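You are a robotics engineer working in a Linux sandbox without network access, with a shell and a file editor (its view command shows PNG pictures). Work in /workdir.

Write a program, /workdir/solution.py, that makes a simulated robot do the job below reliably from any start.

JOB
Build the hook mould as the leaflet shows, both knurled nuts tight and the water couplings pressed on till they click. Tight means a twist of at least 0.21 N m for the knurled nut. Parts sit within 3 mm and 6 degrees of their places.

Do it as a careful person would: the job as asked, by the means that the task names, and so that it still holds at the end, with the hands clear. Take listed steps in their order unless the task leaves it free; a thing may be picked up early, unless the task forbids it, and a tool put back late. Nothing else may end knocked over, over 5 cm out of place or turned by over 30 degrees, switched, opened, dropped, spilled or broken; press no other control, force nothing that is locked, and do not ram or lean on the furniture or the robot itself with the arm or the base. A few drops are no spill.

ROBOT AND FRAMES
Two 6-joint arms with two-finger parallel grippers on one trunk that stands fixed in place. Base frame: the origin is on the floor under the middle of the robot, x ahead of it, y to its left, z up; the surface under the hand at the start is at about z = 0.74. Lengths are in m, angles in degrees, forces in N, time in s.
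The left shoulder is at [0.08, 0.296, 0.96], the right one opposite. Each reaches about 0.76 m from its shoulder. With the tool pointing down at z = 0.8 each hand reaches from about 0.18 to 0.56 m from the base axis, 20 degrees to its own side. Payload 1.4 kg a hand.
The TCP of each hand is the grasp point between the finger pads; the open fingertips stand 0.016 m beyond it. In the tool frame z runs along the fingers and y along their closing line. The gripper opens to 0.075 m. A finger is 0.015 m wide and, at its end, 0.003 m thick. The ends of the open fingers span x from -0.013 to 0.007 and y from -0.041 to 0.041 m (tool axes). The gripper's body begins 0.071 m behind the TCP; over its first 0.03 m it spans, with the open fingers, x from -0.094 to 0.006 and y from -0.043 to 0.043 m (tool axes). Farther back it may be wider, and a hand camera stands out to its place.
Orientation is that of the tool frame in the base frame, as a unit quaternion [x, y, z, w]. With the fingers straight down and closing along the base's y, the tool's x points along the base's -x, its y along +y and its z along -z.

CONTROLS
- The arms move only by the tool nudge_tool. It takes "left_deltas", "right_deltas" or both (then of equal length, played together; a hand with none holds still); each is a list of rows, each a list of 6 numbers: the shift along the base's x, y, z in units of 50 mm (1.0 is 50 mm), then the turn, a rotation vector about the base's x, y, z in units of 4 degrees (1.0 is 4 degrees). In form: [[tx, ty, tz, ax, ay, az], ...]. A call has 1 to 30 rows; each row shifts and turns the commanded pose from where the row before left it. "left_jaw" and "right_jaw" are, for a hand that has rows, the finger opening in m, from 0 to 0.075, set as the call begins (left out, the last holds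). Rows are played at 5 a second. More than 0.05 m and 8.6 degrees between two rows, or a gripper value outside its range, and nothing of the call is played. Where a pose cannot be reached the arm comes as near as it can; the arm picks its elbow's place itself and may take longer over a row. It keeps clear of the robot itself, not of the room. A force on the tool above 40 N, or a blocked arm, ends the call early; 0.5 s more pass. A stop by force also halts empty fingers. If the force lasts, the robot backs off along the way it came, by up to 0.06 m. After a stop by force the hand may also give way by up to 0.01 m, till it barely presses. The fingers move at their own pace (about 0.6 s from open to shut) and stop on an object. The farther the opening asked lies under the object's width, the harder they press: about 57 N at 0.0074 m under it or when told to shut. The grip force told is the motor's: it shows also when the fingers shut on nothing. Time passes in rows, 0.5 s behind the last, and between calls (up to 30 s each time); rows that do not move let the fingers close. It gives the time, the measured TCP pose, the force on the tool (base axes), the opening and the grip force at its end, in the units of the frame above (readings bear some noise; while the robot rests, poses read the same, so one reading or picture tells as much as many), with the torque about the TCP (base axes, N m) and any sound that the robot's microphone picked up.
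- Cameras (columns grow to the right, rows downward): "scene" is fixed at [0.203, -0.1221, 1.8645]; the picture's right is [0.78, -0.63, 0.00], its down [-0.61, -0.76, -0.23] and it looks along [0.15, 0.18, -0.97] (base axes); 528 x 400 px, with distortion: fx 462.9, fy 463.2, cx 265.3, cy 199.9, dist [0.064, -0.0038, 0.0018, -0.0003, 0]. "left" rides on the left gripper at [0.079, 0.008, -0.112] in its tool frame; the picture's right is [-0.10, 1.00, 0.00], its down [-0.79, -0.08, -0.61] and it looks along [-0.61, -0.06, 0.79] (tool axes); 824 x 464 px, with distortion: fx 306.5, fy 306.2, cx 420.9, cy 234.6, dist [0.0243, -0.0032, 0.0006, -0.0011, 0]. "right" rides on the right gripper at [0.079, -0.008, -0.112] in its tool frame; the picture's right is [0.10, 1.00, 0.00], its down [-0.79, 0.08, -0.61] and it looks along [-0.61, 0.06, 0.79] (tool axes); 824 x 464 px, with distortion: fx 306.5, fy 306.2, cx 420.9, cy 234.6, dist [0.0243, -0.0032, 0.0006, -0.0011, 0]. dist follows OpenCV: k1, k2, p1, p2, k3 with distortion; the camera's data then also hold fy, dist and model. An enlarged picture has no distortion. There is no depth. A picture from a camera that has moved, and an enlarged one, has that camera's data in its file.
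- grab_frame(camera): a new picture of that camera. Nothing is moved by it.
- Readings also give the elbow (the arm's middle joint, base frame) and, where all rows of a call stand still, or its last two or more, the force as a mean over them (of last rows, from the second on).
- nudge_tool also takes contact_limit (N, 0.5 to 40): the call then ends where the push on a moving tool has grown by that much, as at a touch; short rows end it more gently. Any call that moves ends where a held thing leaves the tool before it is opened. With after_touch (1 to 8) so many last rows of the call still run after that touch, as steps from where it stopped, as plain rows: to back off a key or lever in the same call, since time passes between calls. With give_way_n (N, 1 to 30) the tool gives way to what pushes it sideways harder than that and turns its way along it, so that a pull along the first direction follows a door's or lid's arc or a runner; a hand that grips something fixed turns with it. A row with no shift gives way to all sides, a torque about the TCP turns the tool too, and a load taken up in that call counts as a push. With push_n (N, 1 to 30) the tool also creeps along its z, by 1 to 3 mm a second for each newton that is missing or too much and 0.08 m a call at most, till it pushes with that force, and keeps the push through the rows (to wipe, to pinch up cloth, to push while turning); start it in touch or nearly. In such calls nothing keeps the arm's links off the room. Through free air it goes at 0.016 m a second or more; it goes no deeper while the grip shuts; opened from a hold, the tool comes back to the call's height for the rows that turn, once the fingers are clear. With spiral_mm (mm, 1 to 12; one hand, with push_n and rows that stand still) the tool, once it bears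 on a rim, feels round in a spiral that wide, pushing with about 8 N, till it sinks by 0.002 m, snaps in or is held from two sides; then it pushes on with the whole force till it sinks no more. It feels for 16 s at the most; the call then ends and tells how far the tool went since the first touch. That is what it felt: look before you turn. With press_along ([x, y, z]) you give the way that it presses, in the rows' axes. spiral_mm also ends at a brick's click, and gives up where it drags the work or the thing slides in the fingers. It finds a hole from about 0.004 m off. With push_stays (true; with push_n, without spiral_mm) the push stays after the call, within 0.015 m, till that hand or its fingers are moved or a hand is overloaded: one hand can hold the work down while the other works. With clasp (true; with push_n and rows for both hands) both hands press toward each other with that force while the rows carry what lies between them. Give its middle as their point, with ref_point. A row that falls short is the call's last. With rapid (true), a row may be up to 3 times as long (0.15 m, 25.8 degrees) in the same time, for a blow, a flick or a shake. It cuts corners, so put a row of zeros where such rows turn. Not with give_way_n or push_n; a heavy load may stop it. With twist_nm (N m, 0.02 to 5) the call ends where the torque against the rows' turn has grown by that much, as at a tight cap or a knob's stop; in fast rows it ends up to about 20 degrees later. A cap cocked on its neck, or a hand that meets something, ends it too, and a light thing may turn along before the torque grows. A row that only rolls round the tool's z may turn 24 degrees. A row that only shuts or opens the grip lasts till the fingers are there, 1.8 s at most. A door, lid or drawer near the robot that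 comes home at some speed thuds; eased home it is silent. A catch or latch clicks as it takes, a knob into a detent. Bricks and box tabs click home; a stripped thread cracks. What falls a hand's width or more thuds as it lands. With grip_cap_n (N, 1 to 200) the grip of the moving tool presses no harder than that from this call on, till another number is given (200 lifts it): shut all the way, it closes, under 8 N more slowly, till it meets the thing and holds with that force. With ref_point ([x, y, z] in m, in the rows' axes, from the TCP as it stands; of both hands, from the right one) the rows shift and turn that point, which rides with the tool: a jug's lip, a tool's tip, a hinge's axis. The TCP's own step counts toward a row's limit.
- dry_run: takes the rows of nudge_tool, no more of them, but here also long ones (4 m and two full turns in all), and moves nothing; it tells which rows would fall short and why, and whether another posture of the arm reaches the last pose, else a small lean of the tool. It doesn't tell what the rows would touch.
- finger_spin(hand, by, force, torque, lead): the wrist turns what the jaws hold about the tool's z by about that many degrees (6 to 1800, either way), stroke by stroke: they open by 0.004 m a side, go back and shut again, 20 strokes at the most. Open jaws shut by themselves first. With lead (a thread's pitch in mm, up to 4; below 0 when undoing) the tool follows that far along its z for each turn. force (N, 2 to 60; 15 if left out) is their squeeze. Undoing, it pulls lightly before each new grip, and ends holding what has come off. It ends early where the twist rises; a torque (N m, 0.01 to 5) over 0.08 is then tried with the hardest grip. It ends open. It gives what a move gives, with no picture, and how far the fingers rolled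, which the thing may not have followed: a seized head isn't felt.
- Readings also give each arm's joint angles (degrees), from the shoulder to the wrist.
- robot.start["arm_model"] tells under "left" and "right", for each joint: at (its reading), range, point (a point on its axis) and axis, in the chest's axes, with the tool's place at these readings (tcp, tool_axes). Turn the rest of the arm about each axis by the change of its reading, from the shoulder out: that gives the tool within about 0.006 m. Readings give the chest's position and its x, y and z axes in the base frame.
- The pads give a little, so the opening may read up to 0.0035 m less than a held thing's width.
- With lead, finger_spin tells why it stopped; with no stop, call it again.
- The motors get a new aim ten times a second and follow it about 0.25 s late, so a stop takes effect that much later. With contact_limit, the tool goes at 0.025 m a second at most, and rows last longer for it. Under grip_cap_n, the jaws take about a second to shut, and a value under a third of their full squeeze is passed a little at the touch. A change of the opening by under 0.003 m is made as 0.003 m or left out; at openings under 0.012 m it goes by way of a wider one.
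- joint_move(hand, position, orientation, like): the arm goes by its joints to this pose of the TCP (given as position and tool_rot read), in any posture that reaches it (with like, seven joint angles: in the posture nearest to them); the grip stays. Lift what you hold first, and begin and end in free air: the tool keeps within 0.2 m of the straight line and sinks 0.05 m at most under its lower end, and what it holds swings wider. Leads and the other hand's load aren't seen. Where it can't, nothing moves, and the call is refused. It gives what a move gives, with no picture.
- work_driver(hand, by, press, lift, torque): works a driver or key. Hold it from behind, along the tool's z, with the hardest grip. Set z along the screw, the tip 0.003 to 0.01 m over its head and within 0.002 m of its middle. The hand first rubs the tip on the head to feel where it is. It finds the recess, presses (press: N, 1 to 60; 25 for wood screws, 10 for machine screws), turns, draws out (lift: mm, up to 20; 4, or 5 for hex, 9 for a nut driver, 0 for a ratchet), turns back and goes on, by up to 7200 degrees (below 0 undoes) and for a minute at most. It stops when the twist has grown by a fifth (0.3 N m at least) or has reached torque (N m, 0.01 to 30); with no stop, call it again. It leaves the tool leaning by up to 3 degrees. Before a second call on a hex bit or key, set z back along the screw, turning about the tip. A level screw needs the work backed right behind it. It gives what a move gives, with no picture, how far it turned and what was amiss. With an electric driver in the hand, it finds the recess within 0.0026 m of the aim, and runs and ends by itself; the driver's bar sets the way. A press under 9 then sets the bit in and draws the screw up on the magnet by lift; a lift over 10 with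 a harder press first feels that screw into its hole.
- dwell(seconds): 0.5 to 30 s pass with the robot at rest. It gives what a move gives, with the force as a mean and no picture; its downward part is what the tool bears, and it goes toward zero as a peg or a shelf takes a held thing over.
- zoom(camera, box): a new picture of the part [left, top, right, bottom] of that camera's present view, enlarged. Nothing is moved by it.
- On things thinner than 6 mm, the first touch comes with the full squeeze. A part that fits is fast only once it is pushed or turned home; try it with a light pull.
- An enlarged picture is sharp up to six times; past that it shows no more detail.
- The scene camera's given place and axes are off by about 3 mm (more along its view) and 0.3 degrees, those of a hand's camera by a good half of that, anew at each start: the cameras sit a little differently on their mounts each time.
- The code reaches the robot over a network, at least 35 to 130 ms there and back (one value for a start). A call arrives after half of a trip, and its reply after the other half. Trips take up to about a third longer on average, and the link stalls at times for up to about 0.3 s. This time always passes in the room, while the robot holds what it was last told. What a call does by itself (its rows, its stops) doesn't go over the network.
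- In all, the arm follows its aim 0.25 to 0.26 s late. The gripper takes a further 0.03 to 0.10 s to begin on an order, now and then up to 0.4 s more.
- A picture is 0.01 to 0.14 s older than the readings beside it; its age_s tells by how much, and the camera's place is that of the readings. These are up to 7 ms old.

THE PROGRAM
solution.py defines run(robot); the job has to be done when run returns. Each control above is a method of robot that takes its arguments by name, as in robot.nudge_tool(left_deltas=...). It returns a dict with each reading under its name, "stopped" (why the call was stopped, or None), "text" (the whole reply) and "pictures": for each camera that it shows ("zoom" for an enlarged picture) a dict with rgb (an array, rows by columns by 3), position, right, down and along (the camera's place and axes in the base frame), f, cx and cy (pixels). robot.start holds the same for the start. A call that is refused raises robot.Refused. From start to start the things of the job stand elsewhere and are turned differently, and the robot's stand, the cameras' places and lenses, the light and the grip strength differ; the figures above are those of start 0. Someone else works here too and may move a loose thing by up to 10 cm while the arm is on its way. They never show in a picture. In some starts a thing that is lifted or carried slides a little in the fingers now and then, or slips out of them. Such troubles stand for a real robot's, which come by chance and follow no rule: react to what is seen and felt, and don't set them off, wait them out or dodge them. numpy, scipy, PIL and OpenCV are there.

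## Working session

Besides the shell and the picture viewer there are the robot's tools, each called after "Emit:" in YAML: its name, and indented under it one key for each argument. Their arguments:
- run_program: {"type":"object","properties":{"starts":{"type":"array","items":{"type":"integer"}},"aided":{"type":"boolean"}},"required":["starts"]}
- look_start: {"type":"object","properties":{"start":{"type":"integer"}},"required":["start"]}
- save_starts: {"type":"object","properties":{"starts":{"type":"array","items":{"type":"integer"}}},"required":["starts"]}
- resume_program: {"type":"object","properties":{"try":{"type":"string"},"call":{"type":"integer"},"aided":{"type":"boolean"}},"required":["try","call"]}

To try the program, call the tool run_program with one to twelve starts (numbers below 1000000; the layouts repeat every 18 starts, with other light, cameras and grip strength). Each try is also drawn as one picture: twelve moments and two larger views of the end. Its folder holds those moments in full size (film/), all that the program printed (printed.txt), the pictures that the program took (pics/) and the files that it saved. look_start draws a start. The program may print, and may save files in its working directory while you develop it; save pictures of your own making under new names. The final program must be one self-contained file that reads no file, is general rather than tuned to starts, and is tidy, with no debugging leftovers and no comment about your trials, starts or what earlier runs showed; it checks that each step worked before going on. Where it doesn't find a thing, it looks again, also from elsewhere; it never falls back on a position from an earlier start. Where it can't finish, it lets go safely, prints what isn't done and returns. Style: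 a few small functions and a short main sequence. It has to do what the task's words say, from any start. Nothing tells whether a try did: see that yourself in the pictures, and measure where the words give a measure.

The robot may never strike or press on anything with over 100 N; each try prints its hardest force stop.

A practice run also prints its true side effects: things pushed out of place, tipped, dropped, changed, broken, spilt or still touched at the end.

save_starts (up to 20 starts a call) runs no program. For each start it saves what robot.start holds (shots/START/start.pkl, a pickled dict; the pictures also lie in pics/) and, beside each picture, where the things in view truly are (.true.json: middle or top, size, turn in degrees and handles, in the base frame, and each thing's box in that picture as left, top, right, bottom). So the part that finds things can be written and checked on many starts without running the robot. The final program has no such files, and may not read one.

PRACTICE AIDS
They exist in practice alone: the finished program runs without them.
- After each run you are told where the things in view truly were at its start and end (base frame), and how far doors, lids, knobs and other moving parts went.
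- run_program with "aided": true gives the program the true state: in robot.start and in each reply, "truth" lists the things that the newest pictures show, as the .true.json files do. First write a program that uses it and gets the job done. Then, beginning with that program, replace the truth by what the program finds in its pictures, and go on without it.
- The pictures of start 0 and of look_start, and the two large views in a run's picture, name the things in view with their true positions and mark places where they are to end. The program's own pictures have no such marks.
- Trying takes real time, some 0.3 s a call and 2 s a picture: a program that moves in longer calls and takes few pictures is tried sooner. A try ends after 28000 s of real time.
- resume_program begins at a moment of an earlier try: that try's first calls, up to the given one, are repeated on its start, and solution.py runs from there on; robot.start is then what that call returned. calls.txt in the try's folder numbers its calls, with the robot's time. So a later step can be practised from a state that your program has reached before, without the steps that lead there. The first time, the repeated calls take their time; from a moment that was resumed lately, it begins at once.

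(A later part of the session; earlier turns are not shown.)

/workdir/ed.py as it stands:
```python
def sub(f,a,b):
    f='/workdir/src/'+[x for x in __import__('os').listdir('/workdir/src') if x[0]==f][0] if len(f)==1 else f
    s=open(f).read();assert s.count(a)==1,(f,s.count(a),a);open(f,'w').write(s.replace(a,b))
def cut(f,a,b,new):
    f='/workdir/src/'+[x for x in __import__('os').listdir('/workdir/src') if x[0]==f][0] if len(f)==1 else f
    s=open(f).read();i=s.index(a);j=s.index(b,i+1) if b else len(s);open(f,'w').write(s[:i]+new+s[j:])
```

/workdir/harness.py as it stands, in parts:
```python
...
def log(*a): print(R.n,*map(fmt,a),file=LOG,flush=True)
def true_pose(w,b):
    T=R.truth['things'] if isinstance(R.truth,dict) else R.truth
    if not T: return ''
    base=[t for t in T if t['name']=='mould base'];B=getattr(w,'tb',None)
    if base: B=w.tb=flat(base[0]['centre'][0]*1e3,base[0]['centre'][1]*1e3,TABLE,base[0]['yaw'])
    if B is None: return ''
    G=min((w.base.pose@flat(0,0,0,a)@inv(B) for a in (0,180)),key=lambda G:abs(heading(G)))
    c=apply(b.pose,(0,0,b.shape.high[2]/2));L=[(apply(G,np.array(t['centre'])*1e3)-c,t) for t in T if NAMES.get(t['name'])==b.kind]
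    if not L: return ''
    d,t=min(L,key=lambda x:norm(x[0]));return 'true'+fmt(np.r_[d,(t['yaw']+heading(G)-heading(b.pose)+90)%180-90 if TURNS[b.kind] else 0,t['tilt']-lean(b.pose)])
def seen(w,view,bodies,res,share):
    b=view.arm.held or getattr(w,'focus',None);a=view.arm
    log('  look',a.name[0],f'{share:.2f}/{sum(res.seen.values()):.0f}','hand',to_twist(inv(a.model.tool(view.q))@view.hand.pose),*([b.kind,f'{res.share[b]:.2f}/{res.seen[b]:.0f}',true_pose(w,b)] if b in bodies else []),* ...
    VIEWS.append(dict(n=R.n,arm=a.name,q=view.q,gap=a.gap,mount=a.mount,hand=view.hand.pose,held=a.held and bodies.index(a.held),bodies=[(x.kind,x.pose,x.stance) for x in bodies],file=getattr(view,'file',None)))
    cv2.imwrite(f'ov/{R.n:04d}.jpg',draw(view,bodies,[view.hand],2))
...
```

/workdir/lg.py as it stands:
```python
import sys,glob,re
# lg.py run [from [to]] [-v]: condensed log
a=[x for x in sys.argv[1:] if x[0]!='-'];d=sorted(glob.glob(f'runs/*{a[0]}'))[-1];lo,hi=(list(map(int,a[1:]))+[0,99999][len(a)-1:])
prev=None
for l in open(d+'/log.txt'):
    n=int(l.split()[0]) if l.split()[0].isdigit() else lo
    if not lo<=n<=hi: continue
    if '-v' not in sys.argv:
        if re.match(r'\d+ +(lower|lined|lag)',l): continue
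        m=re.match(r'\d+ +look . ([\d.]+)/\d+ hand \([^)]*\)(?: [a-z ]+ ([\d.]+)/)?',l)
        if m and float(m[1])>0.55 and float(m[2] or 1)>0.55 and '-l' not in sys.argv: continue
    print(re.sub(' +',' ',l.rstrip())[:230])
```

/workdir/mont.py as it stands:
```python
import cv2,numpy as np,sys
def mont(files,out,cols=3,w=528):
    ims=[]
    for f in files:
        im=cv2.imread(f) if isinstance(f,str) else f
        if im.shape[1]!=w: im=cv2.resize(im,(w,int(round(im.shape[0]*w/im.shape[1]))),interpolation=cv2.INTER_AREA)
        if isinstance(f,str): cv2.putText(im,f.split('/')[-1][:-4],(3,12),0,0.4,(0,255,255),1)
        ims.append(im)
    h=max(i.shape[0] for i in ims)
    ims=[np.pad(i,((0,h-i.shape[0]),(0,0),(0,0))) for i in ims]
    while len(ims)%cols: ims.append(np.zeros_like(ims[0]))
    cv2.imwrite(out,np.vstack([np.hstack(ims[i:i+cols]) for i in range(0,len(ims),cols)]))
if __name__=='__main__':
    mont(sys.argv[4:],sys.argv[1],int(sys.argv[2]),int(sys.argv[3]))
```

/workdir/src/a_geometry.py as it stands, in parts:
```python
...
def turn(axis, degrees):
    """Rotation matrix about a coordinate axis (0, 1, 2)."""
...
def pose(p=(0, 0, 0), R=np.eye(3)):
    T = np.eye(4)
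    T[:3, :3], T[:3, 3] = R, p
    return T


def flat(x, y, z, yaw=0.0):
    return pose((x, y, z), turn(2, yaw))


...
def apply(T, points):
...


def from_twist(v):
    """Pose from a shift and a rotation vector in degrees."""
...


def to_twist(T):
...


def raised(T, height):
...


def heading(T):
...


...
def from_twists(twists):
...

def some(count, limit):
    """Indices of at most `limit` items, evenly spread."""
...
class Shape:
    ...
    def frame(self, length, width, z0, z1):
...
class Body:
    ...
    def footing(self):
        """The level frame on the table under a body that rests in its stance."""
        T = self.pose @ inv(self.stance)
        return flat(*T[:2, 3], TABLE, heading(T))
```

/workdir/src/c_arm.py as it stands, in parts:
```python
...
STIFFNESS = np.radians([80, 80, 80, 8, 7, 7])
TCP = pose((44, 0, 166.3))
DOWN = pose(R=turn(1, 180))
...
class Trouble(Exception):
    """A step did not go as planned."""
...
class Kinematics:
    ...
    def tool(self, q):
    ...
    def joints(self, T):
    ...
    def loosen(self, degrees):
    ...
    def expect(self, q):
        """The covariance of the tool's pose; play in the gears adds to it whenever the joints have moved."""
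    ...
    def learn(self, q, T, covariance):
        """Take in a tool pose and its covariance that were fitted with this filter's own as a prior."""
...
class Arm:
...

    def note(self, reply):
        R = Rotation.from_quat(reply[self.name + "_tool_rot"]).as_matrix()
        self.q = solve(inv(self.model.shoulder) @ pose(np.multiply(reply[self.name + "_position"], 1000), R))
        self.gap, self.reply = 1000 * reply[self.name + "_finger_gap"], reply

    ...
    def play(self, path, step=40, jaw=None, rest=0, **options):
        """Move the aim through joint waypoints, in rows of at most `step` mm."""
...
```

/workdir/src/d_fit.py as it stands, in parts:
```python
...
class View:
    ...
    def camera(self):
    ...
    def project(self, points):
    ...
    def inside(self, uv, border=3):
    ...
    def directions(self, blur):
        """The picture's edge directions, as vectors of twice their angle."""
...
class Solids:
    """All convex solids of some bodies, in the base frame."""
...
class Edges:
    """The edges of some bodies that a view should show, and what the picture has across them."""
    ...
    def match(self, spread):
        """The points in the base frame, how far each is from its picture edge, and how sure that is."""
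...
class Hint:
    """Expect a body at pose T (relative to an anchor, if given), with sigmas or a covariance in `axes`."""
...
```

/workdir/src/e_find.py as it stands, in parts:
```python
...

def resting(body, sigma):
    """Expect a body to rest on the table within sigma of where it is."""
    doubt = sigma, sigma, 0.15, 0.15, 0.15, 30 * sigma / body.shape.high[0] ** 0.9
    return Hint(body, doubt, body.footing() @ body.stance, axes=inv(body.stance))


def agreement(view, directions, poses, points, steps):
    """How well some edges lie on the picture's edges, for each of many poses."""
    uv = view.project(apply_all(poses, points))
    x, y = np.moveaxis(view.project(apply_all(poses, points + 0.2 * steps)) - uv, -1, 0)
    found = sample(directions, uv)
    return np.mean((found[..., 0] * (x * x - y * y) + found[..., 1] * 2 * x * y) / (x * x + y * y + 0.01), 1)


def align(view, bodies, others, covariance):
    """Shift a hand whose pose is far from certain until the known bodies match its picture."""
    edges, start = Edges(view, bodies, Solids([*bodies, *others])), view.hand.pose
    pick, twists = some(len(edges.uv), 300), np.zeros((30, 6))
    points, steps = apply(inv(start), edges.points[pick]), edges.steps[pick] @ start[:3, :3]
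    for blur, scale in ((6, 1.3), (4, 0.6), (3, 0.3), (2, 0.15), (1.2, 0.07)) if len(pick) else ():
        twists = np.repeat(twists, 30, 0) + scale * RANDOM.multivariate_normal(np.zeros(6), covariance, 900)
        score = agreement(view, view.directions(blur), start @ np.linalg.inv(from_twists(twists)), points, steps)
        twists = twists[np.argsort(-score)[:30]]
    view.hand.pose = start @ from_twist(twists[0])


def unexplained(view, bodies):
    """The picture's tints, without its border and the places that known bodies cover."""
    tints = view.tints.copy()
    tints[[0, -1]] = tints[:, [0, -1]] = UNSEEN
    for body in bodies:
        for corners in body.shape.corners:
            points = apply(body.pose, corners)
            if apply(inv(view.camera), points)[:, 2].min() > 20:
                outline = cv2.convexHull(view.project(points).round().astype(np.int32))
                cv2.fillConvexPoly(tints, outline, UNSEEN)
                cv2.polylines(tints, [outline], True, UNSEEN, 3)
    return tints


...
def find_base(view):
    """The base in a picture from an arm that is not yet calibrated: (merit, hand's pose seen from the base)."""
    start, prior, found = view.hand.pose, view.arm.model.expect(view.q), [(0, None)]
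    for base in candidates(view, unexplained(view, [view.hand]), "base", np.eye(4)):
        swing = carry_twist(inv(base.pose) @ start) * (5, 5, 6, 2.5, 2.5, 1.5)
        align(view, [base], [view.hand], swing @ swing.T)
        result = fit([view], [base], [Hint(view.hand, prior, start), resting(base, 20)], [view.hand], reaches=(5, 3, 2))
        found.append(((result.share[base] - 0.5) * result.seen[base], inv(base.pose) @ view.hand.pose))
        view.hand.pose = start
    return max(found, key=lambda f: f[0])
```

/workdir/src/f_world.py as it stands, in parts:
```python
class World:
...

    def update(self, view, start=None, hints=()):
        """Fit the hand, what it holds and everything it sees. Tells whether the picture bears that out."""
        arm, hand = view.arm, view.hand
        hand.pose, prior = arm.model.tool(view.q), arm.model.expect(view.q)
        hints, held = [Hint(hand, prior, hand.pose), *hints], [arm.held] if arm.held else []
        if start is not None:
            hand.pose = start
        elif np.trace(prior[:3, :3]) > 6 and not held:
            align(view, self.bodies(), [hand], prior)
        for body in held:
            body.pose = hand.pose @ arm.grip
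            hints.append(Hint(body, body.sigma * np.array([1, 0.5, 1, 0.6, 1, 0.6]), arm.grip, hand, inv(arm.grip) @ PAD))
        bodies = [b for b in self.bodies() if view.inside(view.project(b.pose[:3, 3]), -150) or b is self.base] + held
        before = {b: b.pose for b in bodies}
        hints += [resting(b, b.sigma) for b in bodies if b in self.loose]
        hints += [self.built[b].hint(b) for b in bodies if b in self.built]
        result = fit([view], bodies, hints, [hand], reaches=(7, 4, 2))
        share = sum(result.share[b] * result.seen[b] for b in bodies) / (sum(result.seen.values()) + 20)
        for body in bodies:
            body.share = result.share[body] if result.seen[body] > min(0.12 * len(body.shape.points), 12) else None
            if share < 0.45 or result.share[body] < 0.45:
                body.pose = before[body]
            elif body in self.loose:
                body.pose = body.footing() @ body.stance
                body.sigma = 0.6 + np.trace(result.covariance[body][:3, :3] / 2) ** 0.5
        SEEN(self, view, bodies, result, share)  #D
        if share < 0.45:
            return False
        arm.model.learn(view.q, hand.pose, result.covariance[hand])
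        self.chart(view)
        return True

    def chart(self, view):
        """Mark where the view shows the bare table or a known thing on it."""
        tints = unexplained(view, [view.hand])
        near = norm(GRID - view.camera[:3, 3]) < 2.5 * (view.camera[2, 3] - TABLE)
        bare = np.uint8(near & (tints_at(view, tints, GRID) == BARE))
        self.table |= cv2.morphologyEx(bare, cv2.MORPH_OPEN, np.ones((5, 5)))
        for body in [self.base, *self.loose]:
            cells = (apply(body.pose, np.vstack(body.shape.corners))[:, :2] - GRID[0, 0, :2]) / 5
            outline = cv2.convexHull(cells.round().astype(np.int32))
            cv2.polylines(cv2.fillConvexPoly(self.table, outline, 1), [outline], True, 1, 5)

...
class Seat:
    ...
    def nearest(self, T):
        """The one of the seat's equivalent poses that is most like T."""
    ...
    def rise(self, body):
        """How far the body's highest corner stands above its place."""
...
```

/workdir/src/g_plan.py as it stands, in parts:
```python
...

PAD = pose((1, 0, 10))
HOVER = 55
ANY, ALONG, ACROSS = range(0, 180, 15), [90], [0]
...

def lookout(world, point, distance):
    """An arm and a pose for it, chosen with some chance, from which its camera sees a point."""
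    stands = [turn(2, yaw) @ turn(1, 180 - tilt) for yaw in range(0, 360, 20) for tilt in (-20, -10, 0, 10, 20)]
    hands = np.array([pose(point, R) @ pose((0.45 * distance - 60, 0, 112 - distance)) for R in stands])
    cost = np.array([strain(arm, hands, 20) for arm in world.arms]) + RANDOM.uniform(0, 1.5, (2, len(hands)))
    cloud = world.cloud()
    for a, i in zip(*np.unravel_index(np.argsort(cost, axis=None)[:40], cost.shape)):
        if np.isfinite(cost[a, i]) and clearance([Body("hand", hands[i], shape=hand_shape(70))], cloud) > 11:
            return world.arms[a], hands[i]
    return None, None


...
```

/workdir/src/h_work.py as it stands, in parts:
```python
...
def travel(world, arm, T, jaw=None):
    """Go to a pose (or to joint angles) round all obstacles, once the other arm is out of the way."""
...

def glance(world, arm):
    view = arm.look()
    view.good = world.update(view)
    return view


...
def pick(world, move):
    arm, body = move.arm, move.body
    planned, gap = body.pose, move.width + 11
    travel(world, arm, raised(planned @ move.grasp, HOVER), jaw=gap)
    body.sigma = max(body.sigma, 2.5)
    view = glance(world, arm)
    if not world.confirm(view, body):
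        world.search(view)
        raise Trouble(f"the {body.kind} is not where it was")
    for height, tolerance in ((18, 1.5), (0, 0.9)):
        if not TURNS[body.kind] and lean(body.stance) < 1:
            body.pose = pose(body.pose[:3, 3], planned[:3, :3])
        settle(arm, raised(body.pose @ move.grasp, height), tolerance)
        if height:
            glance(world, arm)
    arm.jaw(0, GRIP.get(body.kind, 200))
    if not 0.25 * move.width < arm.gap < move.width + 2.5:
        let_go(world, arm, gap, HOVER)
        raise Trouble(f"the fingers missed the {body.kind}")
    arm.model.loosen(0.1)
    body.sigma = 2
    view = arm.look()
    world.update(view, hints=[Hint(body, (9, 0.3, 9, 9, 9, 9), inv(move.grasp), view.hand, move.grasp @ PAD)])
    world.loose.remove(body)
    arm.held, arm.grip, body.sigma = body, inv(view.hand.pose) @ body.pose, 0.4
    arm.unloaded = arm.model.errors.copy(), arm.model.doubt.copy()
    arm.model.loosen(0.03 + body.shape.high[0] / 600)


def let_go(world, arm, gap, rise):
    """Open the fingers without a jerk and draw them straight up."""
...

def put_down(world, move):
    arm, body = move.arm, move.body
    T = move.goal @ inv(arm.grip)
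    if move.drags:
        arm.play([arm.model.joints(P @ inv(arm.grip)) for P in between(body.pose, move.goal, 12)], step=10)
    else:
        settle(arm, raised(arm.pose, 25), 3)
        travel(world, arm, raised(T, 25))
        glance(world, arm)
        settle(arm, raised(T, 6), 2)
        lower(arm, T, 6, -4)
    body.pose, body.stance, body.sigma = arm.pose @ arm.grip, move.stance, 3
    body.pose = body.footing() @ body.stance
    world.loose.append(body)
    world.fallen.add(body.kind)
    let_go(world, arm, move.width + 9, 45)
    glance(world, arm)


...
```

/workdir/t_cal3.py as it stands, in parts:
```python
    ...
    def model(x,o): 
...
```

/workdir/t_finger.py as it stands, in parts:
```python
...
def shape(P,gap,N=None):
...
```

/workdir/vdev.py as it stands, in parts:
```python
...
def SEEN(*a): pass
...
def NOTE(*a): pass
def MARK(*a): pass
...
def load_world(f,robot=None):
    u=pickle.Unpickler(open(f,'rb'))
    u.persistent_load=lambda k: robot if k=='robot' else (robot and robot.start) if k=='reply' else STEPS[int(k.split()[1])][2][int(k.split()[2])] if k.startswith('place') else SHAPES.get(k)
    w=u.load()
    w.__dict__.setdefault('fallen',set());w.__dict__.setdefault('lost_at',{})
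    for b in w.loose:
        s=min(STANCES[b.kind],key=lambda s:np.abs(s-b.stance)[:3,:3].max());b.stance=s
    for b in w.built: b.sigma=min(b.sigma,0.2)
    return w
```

View /workdir/tmp/z.png

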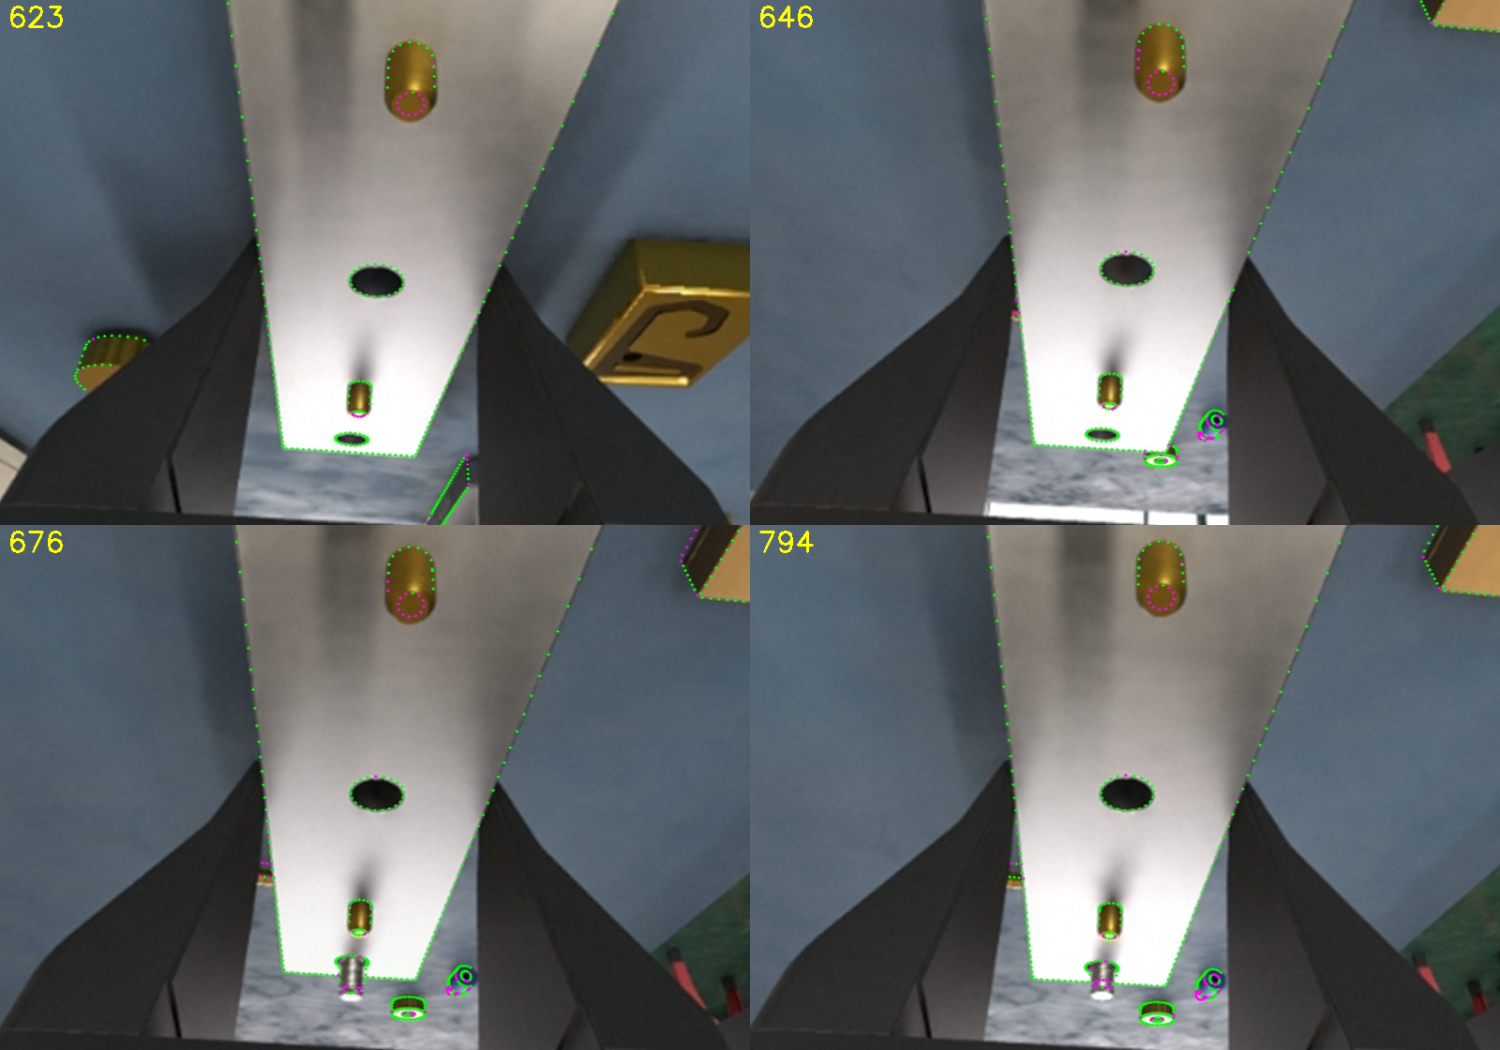

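```bash
cd /workdir
python3 - <<'EOF'
from ed import *
cut('e','def resting(','def agreement','''def resting(body, sigma, eye=None):
    """Expect a body to rest on the table within sigma of where it is; its size says little on its distance from eye."""
    doubt = np.diag([sigma, sigma, 0.15, 0.15, 0.15, 30 * sigma / body.shape.high[0] ** 0.9]) ** 2
    if eye is not None:
        ray = apply(inv(body.footing()), eye) * 0.15 / body.shape.high[1]
        doubt[:3, :3] += np.outer(ray, ray)
    return Hint(body, doubt, body.footing() @ body.stance, axes=inv(body.stance))


''')
cut('e','def align(','def unexplained','''def align(view, bodies, others, frame, covariance):
    """The shift of some bodies, within a wide doubt in the frame's axes, that best lays them on the picture."""
    edges = Edges(view, bodies, Solids([*bodies, *others]))
    pick, twists = some(len(edges.uv), 300), np.zeros((30, 6))
    points, steps = apply(inv(frame), edges.points[pick]), edges.steps[pick] @ frame[:3, :3]
    for blur, scale in ((6, 1.3), (4, 0.6), (3, 0.3), (2, 0.15), (1.2, 0.07)) if len(pick) else ():
        twists = np.repeat(twists, 30, 0) + scale * RANDOM.multivariate_normal(np.zeros(6), covariance, 900)
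        score = agreement(view, view.directions(blur), frame @ from_twists(twists), points, steps)
        twists = twists[np.argsort(-score)[:30]]
    return frame @ from_twist(twists[0]) @ inv(frame)


''')
sub('e','''        align(view, [base], [view.hand], swing @ swing.T)''','''        view.hand.pose = inv(align(view, [base], [view.hand], start, swing @ swing.T)) @ start''')
cut('f','    def update(','    def chart(','''    def update(self, view, start=None, hints=()):
        """Fit the hand, what it holds and everything it sees. Tells whether the picture bears that out."""
        arm, hand = view.arm, view.hand
        hand.pose, prior = arm.model.tool(view.q), arm.model.expect(view.q)
        hints, held = [Hint(hand, prior, hand.pose), *hints], [arm.held] if arm.held else []
        if start is not None:
            hand.pose = start
        elif np.trace(prior[:3, :3]) > 6 and not held:
            hand.pose = inv(align(view, self.bodies(), [hand], hand.pose, prior)) @ hand.pose
        for body in held:
            arm.feel(view)
            hints.append(Hint(body, np.full(6, 0.1), arm.grip, hand))
        bodies = [b for b in self.bodies() if view.inside(view.project(b.pose[:3, 3]), -150) or b is self.base] + held
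        before, eye = {b: b.pose for b in bodies}, view.camera[:3, 3]
        hints += [resting(b, b.sigma, eye) for b in bodies if b in self.loose]
        hints += [self.built[b].hint(b) for b in bodies if b in self.built]
        result = fit([view], bodies, hints, [hand], reaches=(7, 4, 2))
        share = sum(result.share[b] * result.seen[b] for b in bodies) / (sum(result.seen.values()) + 20)
        for body in bodies:
            body.share = result.share[body] if result.seen[body] > min(0.12 * len(body.shape.points), 12) else None
            if share < 0.45 or result.share[body] < 0.45 or (held and body in self.loose):
                body.pose = before[body]
            elif body in self.loose:
                body.drop(eye)
                body.sigma = 0.6 + np.trace(result.covariance[body][:2, :2] / 2) ** 0.5
        SEEN(self, view, bodies, result, share)  #D
        if share < 0.45:
            return False
        arm.model.learn(view.q, hand.pose, result.covariance[hand])
        self.chart(view)
        return True

''')
sub('a','''        return flat(*T[:2, 3], TABLE, heading(T))
''','''        return flat(*T[:2, 3], TABLE, heading(T))

    def drop(self, eye):
        """Shift the body along the line of sight till it rests on the table."""
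        ray, height = self.pose[:3, 3] - eye, (self.pose @ inv(self.stance))[2, 3] - TABLE
        self.pose = pose(-ray * height / ray[2]) @ self.pose
        self.pose = self.footing() @ self.stance
''')
sub('c','''    def note(self, reply):''','''    def feel(self, view):
        """Find by sight how the held part lies in the fingers; it may have slid."""
        body, hand, found = self.held, view.hand, []
        slide = np.array([1, 0.3, 1, 0.4, 1.5, 0.4]) * (1, 1, 1, 1, min(1, 50 / body.shape.high[0]), 1)
        for spread in (0.5, 4):
            body.pose = hand.pose @ self.grip
            if spread > 1:
                body.pose = align(view, [body], [hand], hand.pose @ PAD, np.diag(spread * slide) ** 2) @ body.pose
            hint = Hint(body, spread * slide, hand.pose @ self.grip, axes=inv(self.grip) @ PAD)
            found.append((fit([view], [body], [hint], [hand], (5, 3, 2)).share[body] - 0.05 * len(found), body.pose))
            if found[0][0] > self.fit_share - 0.06:
                break
        share, T = max(found, key=lambda f: f[0])
        if share > 0.4:
            NOTE("   feel", self.fit_share, [round(f[0], 2) for f in found], to_twist(inv(hand.pose @ PAD) @ T @ inv(self.grip) @ PAD))  #D
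            self.grip, self.fit_share = inv(hand.pose) @ T, share
        body.pose = hand.pose @ self.grip

    def note(self, reply):''')
sub('c','TCP = pose((44, 0, 166.3))','TCP, PAD = pose((44, 0, 166.3)), pose((1, 0, 10))')
sub('g','PAD = pose((1, 0, 10))\n','')
sub('h','''    arm.held, arm.grip, body.sigma = body, inv(view.hand.pose) @ body.pose, 0.4
''','''    arm.held, arm.grip, arm.fit_share = body, inv(view.hand.pose) @ body.pose, body.share or 0.6
''')
sub('h','''        view = glance(world, arm)
        if view.good and (arm.held.share or 0) > 0.45:
            arm.grip = inv(view.hand.pose) @ arm.held.pose
''','''        glance(world, arm)
''')
cut('h','        arm.model.loosen(0.1)\n        glance(world, arm)\n        NOTE("   ended"','def put_down','''        NOTE("   ended", height)  #D
        if height < 3.5:
            break
        arm.play([arm.model.joints(raised(T, seat.entry + 8)) + arm.sag], step=10)
    else:
        raise Trouble(f"the {body.kind} does not go in")
    body.pose, world.built[body] = arm.pose @ arm.grip, seat
    body.pose = seat.nearest(body.pose)
    let_go(world, arm, move.width + 7, 45)
    inspect(world, arm, body)


def inspect(world, arm, body):
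    """Check that a built-in part has gone right down; a plate is looked at from the side."""
    seat = world.built[body]
    for again in (body.shape.high[0] > 50, True):
        if again:
            arm, T = lookout(world, body.pose[:3, 3], 210, heading(world.base.pose))
            travel(world, arm, T, jaw=70)
        body.sigma = 1.5
        glance(world, arm)
        body.sigma = 0.2
        NOTE("   seated", body.share, seat.rise(body), to_twist(inv(seat.nearest(body.pose)) @ body.pose))  #D
        if seat.rise(body) < 2.5 and (body.share or 0) > 0.45:
            return True
    return False


''')
sub('g','def lookout(world, point, distance):','def lookout(world, point, distance, across=None):')
sub('g','''    cloud = world.cloud()
    for a, i''','''    if across is not None:
        cost += 8 * np.abs(hands[:, :3, 1] @ turn(2, across)[:, 1]) ** 2
    cloud = world.cloud()
    for a, i''')
sub('/workdir/vdev.py',"    for b in w.built: b.sigma","    for a in w.arms: a.fit_share=0.6\n    for b in w.built: b.sigma")
sub('/workdir/lg.py',"(lower|lined|lag)","(lower|lined|lag|feel|press)")
sub('/workdir/harness.py',"c=apply(b.pose,(0,0,b.shape.high[2]/2))","c=apply(b.pose,(0,0,{'cover plate':22,'ejector plate':55,'bush':30}.get(b.kind,b.shape.high[2])/2))")
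EOF
cat > st.py <<'EOF'
import sys,glob,re
# st.py run: one block per start
for d in sorted(glob.glob(f'runs/{sys.argv[1]}_*'),key=lambda d:int(d.split('start')[1])):
    L=open(d+'/log.txt').read().split('\n');marks=[l for l in L if ' MARK ' in l];s=int(d.split('start')[1])
    print('==',d[5:],'L%d'%(s%18),marks[-1] if marks else '',L[-2][:40],'rubs',sum(' rub ' in l for l in L),'short',sum('short by' in l for l in L),'stage',sum('stage' in l for l in L));kind=''
    n=0
    for l in L:
        if ' MARK ' in l: kind=l.split('MARK ')[1].split(' t=')[0]
        m=re.match(r'\d+ +seated (\S+) (\S+)',l);e=re.match(r'\d+ +ended (\S+)',l)
        if 'PRINT' in l or (m and (m[1]=='None' or float(m[1])<0.45 or float(m[2])>2.5)) or (e and float(e[1])>3.5):
            n+=1
            if n<=int((sys.argv+[8])[2]): print('  ',kind,'|',re.sub(' +',' ',l).replace('PRINT ','').replace('; the commanded pose is now the measured one','').replace(' (the readings are from after the stop)','')[:130])
EOF
```

```text
(no output)
```

Emit:
run_program:
  starts: [0,1,2,3,4,6]
  aided: true

```text
start 0: the program ran to its end; ended at 1016 s after 671 calls; force stops 0; side effects: none; picture: runs/025_start0/film.png
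truly, at the start (base frame, m): mould base middle [0.41, 0.09, 0.789], turned -90.0 degrees; spacer block middle [0.553, 0.272, 0.755], turned -82.0 degrees; return spring middle [0.323, 0.286, 0.75], turned 169.0 degrees; spacer block middle [0.257, -0.043, 0.755], turned -83.0 degrees; return spring middle [0.36, -0.1, 0.75], turned 154.0 degrees; ejector plate middle [0.536, 0.145, 0.767], turned 124.0 degrees; pocket plate middle [0.561, 0.487, 0.748], turned 45.0 degrees; cavity insert middle [0.254, 0.304, 0.748], turned 38.0 degrees; cavity insert middle [0.38, 0.305, 0.748], turned 118.0 degrees; cavity insert middle [0.423, -0.173, 0.748], turned -179.0 degrees; cavity insert middle [0.296, -0.221, 0.748], turned -155.0 degrees; runner bar middle [0.299, 0.178, 0.748], turned 143.0 degrees; cover plate middle [0.502, -0.186, 0.751], turned -91.0 degrees; sprue bush middle [0.239, 0.085, 0.755], turned 87.0 degrees; locating ring middle [0.375, -0.343, 0.745], turned -124.0 degrees; knurled nut middle [0.347, 0.475, 0.747], turned -21.0 degrees
truly, at the end (base frame, m): mould base middle [0.408, 0.088, 0.789], turned -91.0 degrees; spacer block middle [0.408, -0.018, 0.771], turned -90.0 degrees; spacer block middle [0.41, 0.193, 0.771], turned -91.0 degrees; ejector plate middle [0.409, 0.087, 0.783], turned 89.0 degrees; pocket plate middle [0.408, 0.087, 0.794], turned -91.0 degrees; cavity insert middle [0.408, 0.058, 0.804], turned -91.0 degrees; cavity insert middle [0.409, 0.156, 0.804], turned 90.0 degrees; cavity insert middle [0.409, 0.116, 0.804], turned 89.0 degrees; cavity insert middle [0.408, 0.018, 0.804], turned -90.0 degrees; runner bar middle [0.409, 0.087, 0.804], turned 89.0 degrees; cover plate middle [0.408, 0.087, 0.823], turned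 -91.0 degrees; sprue bush middle [0.239, 0.085, 0.755], turned 87.0 degrees; locating ring middle [0.375, -0.343, 0.745], turned -124.0 degrees; knurled nut middle [0.347, 0.475, 0.747], turned -21.0 degrees; knurled nut middle [0.58, -0.123, 0.747], turned -83.0 degrees; water coupling middle [0.316, 0.408, 0.749], turned 81.0 degrees
266 stopped in row 13 (right hand): the arm was blocked (hand on something outside); the commanded pose is now the measured one
283 the spring is not where it was

start 1: the program crashed; ended at 348 s after 217 calls; force stops 0; side effects: none; picture: runs/025_start1/film.png
truly, at the start (base frame, m): mould base middle [0.439, -0.015, 0.789], turned -95.0 degrees; spacer block middle [0.401, 0.449, 0.755], turned -134.0 degrees; return spring middle [0.412, 0.286, 0.75], turned -44.0 degrees; spacer block middle [0.439, -0.194, 0.755], turned 106.0 degrees; return spring middle [0.677, -0.195, 0.75], turned 56.0 degrees; ejector plate middle [0.55, 0.011, 0.767], turned 92.0 degrees; pocket plate middle [0.633, 0.108, 0.748], turned 92.0 degrees; cavity insert middle [0.72, 0.298, 0.748], turned 53.0 degrees; cavity insert middle [0.547, 0.162, 0.748], turned 167.0 degrees; cavity insert middle [0.325, 0.07, 0.748], turned -134.0 degrees; cavity insert middle [0.403, -0.33, 0.748], turned -70.0 degrees; runner bar middle [0.662, -0.092, 0.748], turned -29.0 degrees; cover plate middle [0.569, -0.217, 0.751], turned -88.0 degrees; sprue bush middle [0.287, -0.17, 0.755], turned 112.0 degrees; locating ring middle [0.322, -0.352, 0.745], turned 91.0 degrees; knurled nut middle [0.655, 0.338, 0.747], turned -168.0 degrees
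truly, at the end (base frame, m): mould base middle [0.439, -0.015, 0.789], turned -95.0 degrees; spacer block middle [0.448, 0.09, 0.771], turned -95.0 degrees; spacer block middle [0.43, -0.121, 0.771], turned 86.0 degrees; return spring middle [0.677, -0.195, 0.75], turned 56.0 degrees; ejector plate middle [0.384, -0.014, 0.781], turned -17.0 degrees; pocket plate middle [0.633, 0.108, 0.748], turned 92.0 degrees; cavity insert middle [0.72, 0.298, 0.748], turned 53.0 degrees; cavity insert middle [0.547, 0.162, 0.748], turned 167.0 degrees; cavity insert middle [0.325, 0.076, 0.748], turned -130.0 degrees; cavity insert middle [0.403, -0.33, 0.748], turned -70.0 degrees; runner bar middle [0.662, -0.092, 0.748], turned -29.0 degrees; cover plate middle [0.569, -0.217, 0.751], turned -88.0 degrees; sprue bush middle [0.287, -0.17, 0.755], turned 112.0 degrees; locating ring middle [0.322, -0.352, 0.745], turned 91.0 degrees; knurled nut middle [0.655, 0.338, 0.747], turned -168.0 degrees; knurled nut middle [0.326, -0.268, 0.747], turned 128.0 degrees
(left hand): the held thing left the tool; the commanded pose is now the measured one
Traceback (most recent call last):
  File "/workdir/src/h_work.py", line 291, in build
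    put_in(world, move, seat) if move.stance is None else put_down(world, move)
    ~~~~~~^^^^^^^^^^^^^^^^^^^
  File "/workdir/src/h_work.py", line 157, in put_in
    line_up(world, arm, target, seat.entry + 2.5, tolerance)
    ~~~~~~~^^^^^^^^^^^^^^^^^^^^^^^^^^^^^^^^^^^^^^^^^^^^^^^^^
  File "/workdir/src/h_work.py", line 136, in line_up
    settle(arm, raised(target() @ inv(arm.grip), above), tolerance + (above - height) / 8)
    ~~~~~~^^^^^^^^^^^^^^^^^^^^^^^^^^^^^^^^^^^^^^^^^^^^^^^^^^^^^^^^^^^^^^^^^^^^^^^^^^^^^^^^
  File "/workdir/src/h_work.py", line 33, in settle
    arm.play([arm.aim + (goal - arm.q) * (1 if norm(goal - arm.q) > 1.5 else 0.8)], step=15)
    ~~~~~~~~^^^^^^^^^^^^^^^^^^^^^^^^^^^^^^^^^^^^^^^^^^^^^^^^^^^^^^^^^^^^^^^^^^^^^^^^^^^^^^^^
  File "/workdir/src/c_arm.py", line 177, in play
    raise Trouble(self.reply["stopped"])
vdev.Trouble: stopped in row 5 (left hand): the held thing left the tool; the commanded pose is now the measured one

During handling of the above exception, another exception occurred:

Traceback (most recent call last):
  File "solution.py", line 5, in run
    def run(robot): harness.go(robot)
                    ~~~~~~~~~~^^^^^^^
  File "/workdir/harness.py", line 54, in go
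    else: vdev.run(R)
          ~~~~~~~~^^^
  File "/workdir/src/h_work.py", line 311, in run
    assemble(world)
    ~~~~~~~~^^^^^^^
  File "/workdir/src/h_work.py", line 302, in assemble
    if not build(world, step):
           ~~~~~^^^^^^^^^^^^^
  File "/workdir/src/h_work.py", line 295, in build
    recover(world, move, "left the tool" in str(trouble))
    ~~~~~~~^^^^^^^^^^^^^^^^^^^^^^^^^^^^^^^^^^^^^^^^^^^^^^
  File "/workdir/src/h_work.py", line 224, in recover
    let_go(world, arm, move.width + 9, 30)
    ~~~~~~^^^^^^^^^^^^^^^^^^^^^^^^^^^^^^^^
  File "/workdir/src/h_work.py", line 82, in let_go
    arm.play([arm.q], step=15)
    ~~~~~~~~^^^^^^^^^^^^^^^^^^
  File "/workdir/src/c_arm.py", line 177, in play
    raise Trouble(self.reply["stopped"])
vdev.Trouble: stopped in row 1 (left hand): the held thing left the tool; the commanded pose is now the measured one

start 2: the program ran to its end; ended at 1312 s after 898 calls; force stops 0; side effects: none; picture: runs/025_start2/film.png
truly, at the start (base frame, m): mould base middle [0.494, -0.086, 0.789], turned -92.0 degrees; spacer block middle [0.441, 0.172, 0.755], turned 136.0 degrees; return spring middle [0.38, 0.16, 0.75], turned 101.0 degrees; spacer block middle [0.481, -0.283, 0.755], turned -169.0 degrees; return spring middle [0.268, -0.12, 0.75], turned 162.0 degrees; ejector plate middle [0.611, -0.041, 0.767], turned -70.0 degrees; pocket plate middle [0.544, 0.192, 0.748], turned -94.0 degrees; cavity insert middle [0.35, 0.215, 0.748], turned 140.0 degrees; cavity insert middle [0.393, 0.023, 0.748], turned 107.0 degrees; cavity insert middle [0.393, -0.387, 0.748], turned -82.0 degrees; cavity insert middle [0.321, -0.387, 0.748], turned 15.0 degrees; runner bar middle [0.413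, -0.294, 0.748], turned 110.0 degrees; cover plate middle [0.611, -0.373, 0.751], turned 177.0 degrees; sprue bush middle [0.323, 0.135, 0.755], turned -86.0 degrees; locating ring middle [0.605, -0.482, 0.745], turned -89.0 degrees; knurled nut middle [0.6, 0.385, 0.747], turned 159.0 degrees
truly, at the end (base frame, m): mould base middle [0.494, -0.086, 0.789], turned -92.0 degrees; spacer block middle [0.496, 0.02, 0.771], turned 88.0 degrees; spacer block middle [0.49, -0.192, 0.771], turned -92.0 degrees; ejector plate middle [0.493, -0.086, 0.783], turned -92.0 degrees; pocket plate middle [0.493, -0.086, 0.794], turned -92.0 degrees; cavity insert middle [0.496, -0.017, 0.804], turned 88.0 degrees; cavity insert middle [0.492, -0.116, 0.804], turned -92.0 degrees; cavity insert middle [0.491, -0.155, 0.804], turned -92.0 degrees; cavity insert middle [0.494, -0.057, 0.804], turned 88.0 degrees; runner bar middle [0.493, -0.086, 0.804], turned -92.0 degrees; cover plate middle [0.493, -0.086, 0.823], turned -92.0 degrees; sprue bush middle [0.323, 0.135, 0.755], turned -86.0 degrees; locating ring middle [0.605, -0.482, 0.745], turned -89.0 degrees; knurled nut middle [0.6, 0.385, 0.747], turned 159.0 degrees; knurled nut middle [0.497, -0.502, 0.747], turned 65.0 degrees; water coupling middle [0.67, 0.262, 0.749], turned 145.0 degrees
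186 the spring is not where it was
431 the pocket plate does not go in
845 the cover plate does not go in

start 3: the program ran to its end; ended at 1529 s after 1181 calls; force stops 0; side effects: none; picture: runs/025_start3/film.png
truly, at the start (base frame, m): mould base middle [0.346, -0.063, 0.789], turned -93.0 degrees; spacer block middle [0.378, 0.405, 0.755], turned -50.0 degrees; return spring middle [0.226, -0.025, 0.75], turned -40.0 degrees; spacer block middle [0.315, -0.242, 0.755], turned -110.0 degrees; return spring middle [0.198, -0.141, 0.75], turned -174.0 degrees; ejector plate middle [0.484, -0.079, 0.767], turned -86.0 degrees; pocket plate middle [0.461, 0.182, 0.748], turned -90.0 degrees; cavity insert middle [0.219, 0.074, 0.748], turned 150.0 degrees; cavity insert middle [0.335, 0.155, 0.748], turned 140.0 degrees; cavity insert middle [0.198, -0.204, 0.748], turned 162.0 degrees; cavity insert middle [0.355, -0.415, 0.748], turned -79.0 degrees; runner bar middle [0.39, 0.145, 0.748], turned -170.0 degrees; cover plate middle [0.496, -0.318, 0.751], turned -99.0 degrees; sprue bush middle [0.548, -0.084, 0.755], turned 26.0 degrees; locating ring middle [0.394, -0.334, 0.745], turned -133.0 degrees; knurled nut middle [0.554, 0.189, 0.747], turned 167.0 degrees
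truly, at the end (base frame, m): mould base middle [0.346, -0.063, 0.789], turned -93.0 degrees; spacer block middle [0.353, 0.043, 0.771], turned -94.0 degrees; spacer block middle [0.34, -0.168, 0.771], turned -93.0 degrees; ejector plate middle [0.346, -0.063, 0.783], turned -93.0 degrees; pocket plate middle [0.346, -0.063, 0.794], turned -94.0 degrees; cavity insert middle [0.265, -0.028, 0.758], turned 49.0 degrees; cavity insert middle [0.351, 0.005, 0.804], turned 87.0 degrees; cavity insert middle [0.342, -0.132, 0.804], turned -94.0 degrees; cavity insert middle [0.349, -0.034, 0.804], turned 86.0 degrees; runner bar middle [0.39, 0.145, 0.748], turned -170.0 degrees; cover plate middle [0.496, -0.318, 0.751], turned -99.0 degrees; sprue bush middle [0.548, -0.084, 0.755], turned 26.0 degrees; locating ring middle [0.394, -0.334, 0.745], turned -133.0 degrees; knurled nut middle [0.554, 0.189, 0.747], turned 167.0 degrees; water coupling middle [0.27, 0.163, 0.749], turned -145.0 degrees; knurled nut middle [0.241, -0.28, 0.747], turned 152.0 degrees
73 the spacer is not where it was
165 the spring is not where it was
203 the spring is not where it was
208 stopped in row 15 (right hand): the arm was blocked (arm near the robot's body); the commanded pose is now the measured one
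213 the spring is not where it was
220 the spring is not where it was
405 stopped in row 2 (left hand): the held thing left the tool; the commanded pose is now the measured one
411 the insert is not where it was
415 stopped in row 5 (right hand): the arm was blocked (arm near the robot's body); the commanded pose is now the measured one
433 the insert is not where it was
446 the insert is not where it was
707 the insert does not go in
732 the insert is not where it was
775 stopped in row 15 (right hand): the arm was blocked (hand on something outside); the commanded pose is now the measured one
800 the insert is not where it was
806 the insert is not where it was
849 the fingers missed the insert
891 the fingers missed the insert
938 the fingers missed the insert
984 the fingers missed the insert
990 the insert is not where it was
1032 the fingers missed the insert
1037 the insert is not where it was

start 4: the program ran to its end; ended at 925 s after 693 calls; force stops 0; side effects: none; picture: runs/025_start4/film.png
truly, at the start (base frame, m): mould base middle [0.504, 0.11, 0.789], turned -91.0 degrees; spacer block middle [0.614, 0.179, 0.755], turned -12.0 degrees; return spring middle [0.428, 0.17, 0.75], turned -106.0 degrees; spacer block middle [0.56, -0.09, 0.755], turned -44.0 degrees; return spring middle [0.461, -0.057, 0.75], turned 102.0 degrees; ejector plate middle [0.646, 0.031, 0.767], turned 96.0 degrees; pocket plate middle [0.618, 0.498, 0.748], turned -175.0 degrees; cavity insert middle [0.361, 0.228, 0.748], turned 119.0 degrees; cavity insert middle [0.349, 0.439, 0.748], turned 90.0 degrees; cavity insert middle [0.389, -0.017, 0.748], turned -154.0 degrees; cavity insert middle [0.373, 0.158, 0.748], turned 2.0 degrees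; runner bar middle [0.463, 0.363, 0.748], turned -56.0 degrees; cover plate middle [0.632, -0.218, 0.751], turned 162.0 degrees; sprue bush middle [0.438, -0.228, 0.755], turned -176.0 degrees; locating ring middle [0.447, -0.169, 0.745], turned -31.0 degrees; knurled nut middle [0.321, 0.058, 0.747], turned -88.0 degrees
truly, at the end (base frame, m): mould base middle [0.504, 0.11, 0.789], turned -91.0 degrees; spacer block middle [0.506, 0.216, 0.771], turned -91.0 degrees; spacer block middle [0.501, 0.004, 0.771], turned -91.0 degrees; ejector plate middle [0.504, 0.11, 0.783], turned 89.0 degrees; pocket plate middle [0.504, 0.11, 0.794], turned 89.0 degrees; cavity insert middle [0.502, 0.041, 0.804], turned -91.0 degrees; cavity insert middle [0.504, 0.081, 0.804], turned -91.0 degrees; cavity insert middle [0.505, 0.139, 0.804], turned 88.0 degrees; cavity insert middle [0.506, 0.179, 0.804], turned 88.0 degrees; runner bar middle [0.504, 0.11, 0.804], turned -91.0 degrees; cover plate middle [0.503, 0.11, 0.823], turned -91.0 degrees; sprue bush middle [0.438, -0.228, 0.755], turned -176.0 degrees; locating ring middle [0.447, -0.169, 0.745], turned -31.0 degrees; knurled nut middle [0.321, 0.058, 0.747], turned -88.0 degrees; water coupling middle [0.36, 0.325, 0.749], turned -30.0 degrees; water coupling middle [0.597, 0.27, 0.749], turned 81.0 degrees
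39 the fingers missed the spacer
44 the spacer is not where it was
288 stopped in row 1 (left hand): the arm was blocked (hand on something outside); the commanded pose is now the measured one
299 stopped in row 15 (left hand): the arm was blocked (hand on something outside); the commanded pose is now the measured one
308 the spring is not where it was

start 6: the program ran to its end; ended at 921 s after 653 calls; force stops 0; side effects: none; picture: runs/025_start6/film.png
truly, at the start (base frame, m): mould base middle [0.475, 0.045, 0.789], turned -96.0 degrees; spacer block middle [0.344, 0.226, 0.755], turned -13.0 degrees; return spring middle [0.391, 0.177, 0.75], turned 94.0 degrees; spacer block middle [0.573, -0.144, 0.755], turned 163.0 degrees; return spring middle [0.387, -0.101, 0.75], turned -176.0 degrees; ejector plate middle [0.593, 0.008, 0.767], turned -95.0 degrees; pocket plate middle [0.606, 0.312, 0.748], turned 101.0 degrees; cavity insert middle [0.282, 0.36, 0.748], turned -115.0 degrees; cavity insert middle [0.497, 0.401, 0.748], turned -65.0 degrees; cavity insert middle [0.33, -0.077, 0.748], turned 29.0 degrees; cavity insert middle [0.467, -0.247, 0.748], turned -34.0 degrees; runner bar middle [0.28, 0.289, 0.748], turned 10.0 degrees; cover plate middle [0.643, -0.252, 0.751], turned -16.0 degrees; sprue bush middle [0.325, -0.218, 0.755], turned -105.0 degrees; locating ring middle [0.327, -0.312, 0.745], turned -91.0 degrees; knurled nut middle [0.483, 0.289, 0.747], turned 21.0 degrees
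truly, at the end (base frame, m): mould base middle [0.475, 0.045, 0.789], turned -96.0 degrees; spacer block middle [0.486, 0.151, 0.771], turned 84.0 degrees; spacer block middle [0.463, -0.061, 0.771], turned 84.0 degrees; ejector plate middle [0.475, 0.045, 0.783], turned -96.0 degrees; pocket plate middle [0.475, 0.046, 0.794], turned 84.0 degrees; cavity insert middle [0.478, 0.075, 0.804], turned 84.0 degrees; cavity insert middle [0.472, 0.017, 0.804], turned -97.0 degrees; cavity insert middle [0.483, 0.114, 0.804], turned 84.0 degrees; cavity insert middle [0.467, -0.023, 0.804], turned -96.0 degrees; runner bar middle [0.475, 0.046, 0.804], turned -96.0 degrees; cover plate middle [0.475, 0.045, 0.823], turned 84.0 degrees; sprue bush middle [0.325, -0.218, 0.755], turned -105.0 degrees; locating ring middle [0.327, -0.312, 0.745], turned -91.0 degrees; knurled nut middle [0.483, 0.289, 0.747], turned 21.0 degrees; water coupling middle [0.306, 0.423, 0.749], turned 129.0 degrees; knurled nut middle [0.385, -0.351, 0.747], turned -174.0 degrees
```

```bash
cd /workdir; python3 st.py 025
```

```text
== 025_start0 L0 671 MARK nut t=1016 cpu=51 671 END cpu 50.71 rubs 41 short 0 stage 1
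   spacer | 86 seated 0.86 3.12 (-0.0 0.9 2.9 -0.4 0.1 0.1)
   spring | 266 stopped in row 13 (right hand): the arm was blocked (hand on something outside)
   spring | 283 the spring is not where it was
   insert | 543 seated 0.78 2.84 (0.3 -0.2 2.3 0.2 -1.4 0.3)
   cover plate | 636 ended 5.36
== 025_start1 L1 189 MARK ejector plate t=312 cpu=25 217 END cpu 26.46 rubs 14 short 0 stage 0
   spacer | 29 the spacer is not where it was
   ejector plate | 216 stopped in row 5 (left hand): the held thing left the tool
== 025_start2 L2 898 MARK nut t=1312 cpu=64 898 END cpu 63.89 rubs 79 short 0 stage 1
   spring | 186 the spring is not where it was
   pocket plate | 344 ended 4.00
   pocket plate | 368 ended 4.70
   pocket plate | 400 ended 4.53
   pocket plate | 430 ended 5.44
   pocket plate | 431 the pocket plate does not go in
   cover plate | 769 ended 3.85
   cover plate | 796 ended 3.76
== 025_start3 L3 1157 MARK insert t=1498 cpu=96 1181 END cpu 99.19 rubs 12 short 476 stage 10
   spacer | 68 seated 0.84 2.95 (-0.0 1.2 2.6 -0.6 0.2 -0.4)
   spacer | 73 the spacer is not where it was
   spacer | 115 seated 0.83 2.54 (0.0 0.8 2.2 -0.8 -0.0 0.3)
   spring | 165 the spring is not where it was
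   spring | 203 the spring is not where it was
   spring | 208 stopped in row 15 (right hand): the arm was blocked (arm near the robot's body)
   spring | 213 the spring is not where it was
   spring | 220 the spring is not where it was
== 025_start4 L4 693 MARK nut t=925 cpu=55 693 END cpu 54.71 rubs 14 short 0 stage 2
   spacer | 39 the fingers missed the spacer
   spacer | 44 the spacer is not where it was
   spring | 284 ended 22.63
   spring | 288 stopped in row 1 (left hand): the arm was blocked (hand on something outside)
   spring | 299 stopped in row 15 (left hand): the arm was blocked (hand on something outside)
   spring | 308 the spring is not where it was
   insert | 539 seated 0.54 4.16 (0.3 0.1 1.6 -0.7 -7.5 -0.2)
== 025_start6 L6 653 MARK nut t=921 cpu=55 653 END cpu 55.50 rubs 34 short 0 stage 1
   spacer | 75 ended 3.52
   spacer | 126 seated 0.81 2.99 (0.3 -0.7 2.9 -0.0 0.3 0.2)
   spring | 275 ended 18.03
   insert | 385 ended 13.35
   insert | 459 seated 0.76 3.00 (-0.0 -0.2 2.5 -1.0 -0.3 0.5)
   insert | 461 seated 0.82 2.64 (0.1 -0.1 2.2 -0.7 -0.4 0.1)
   insert | 501 seated 0.50 5.18 (0.6 0.6 2.2 0.5 -8.8 -0.7)
```

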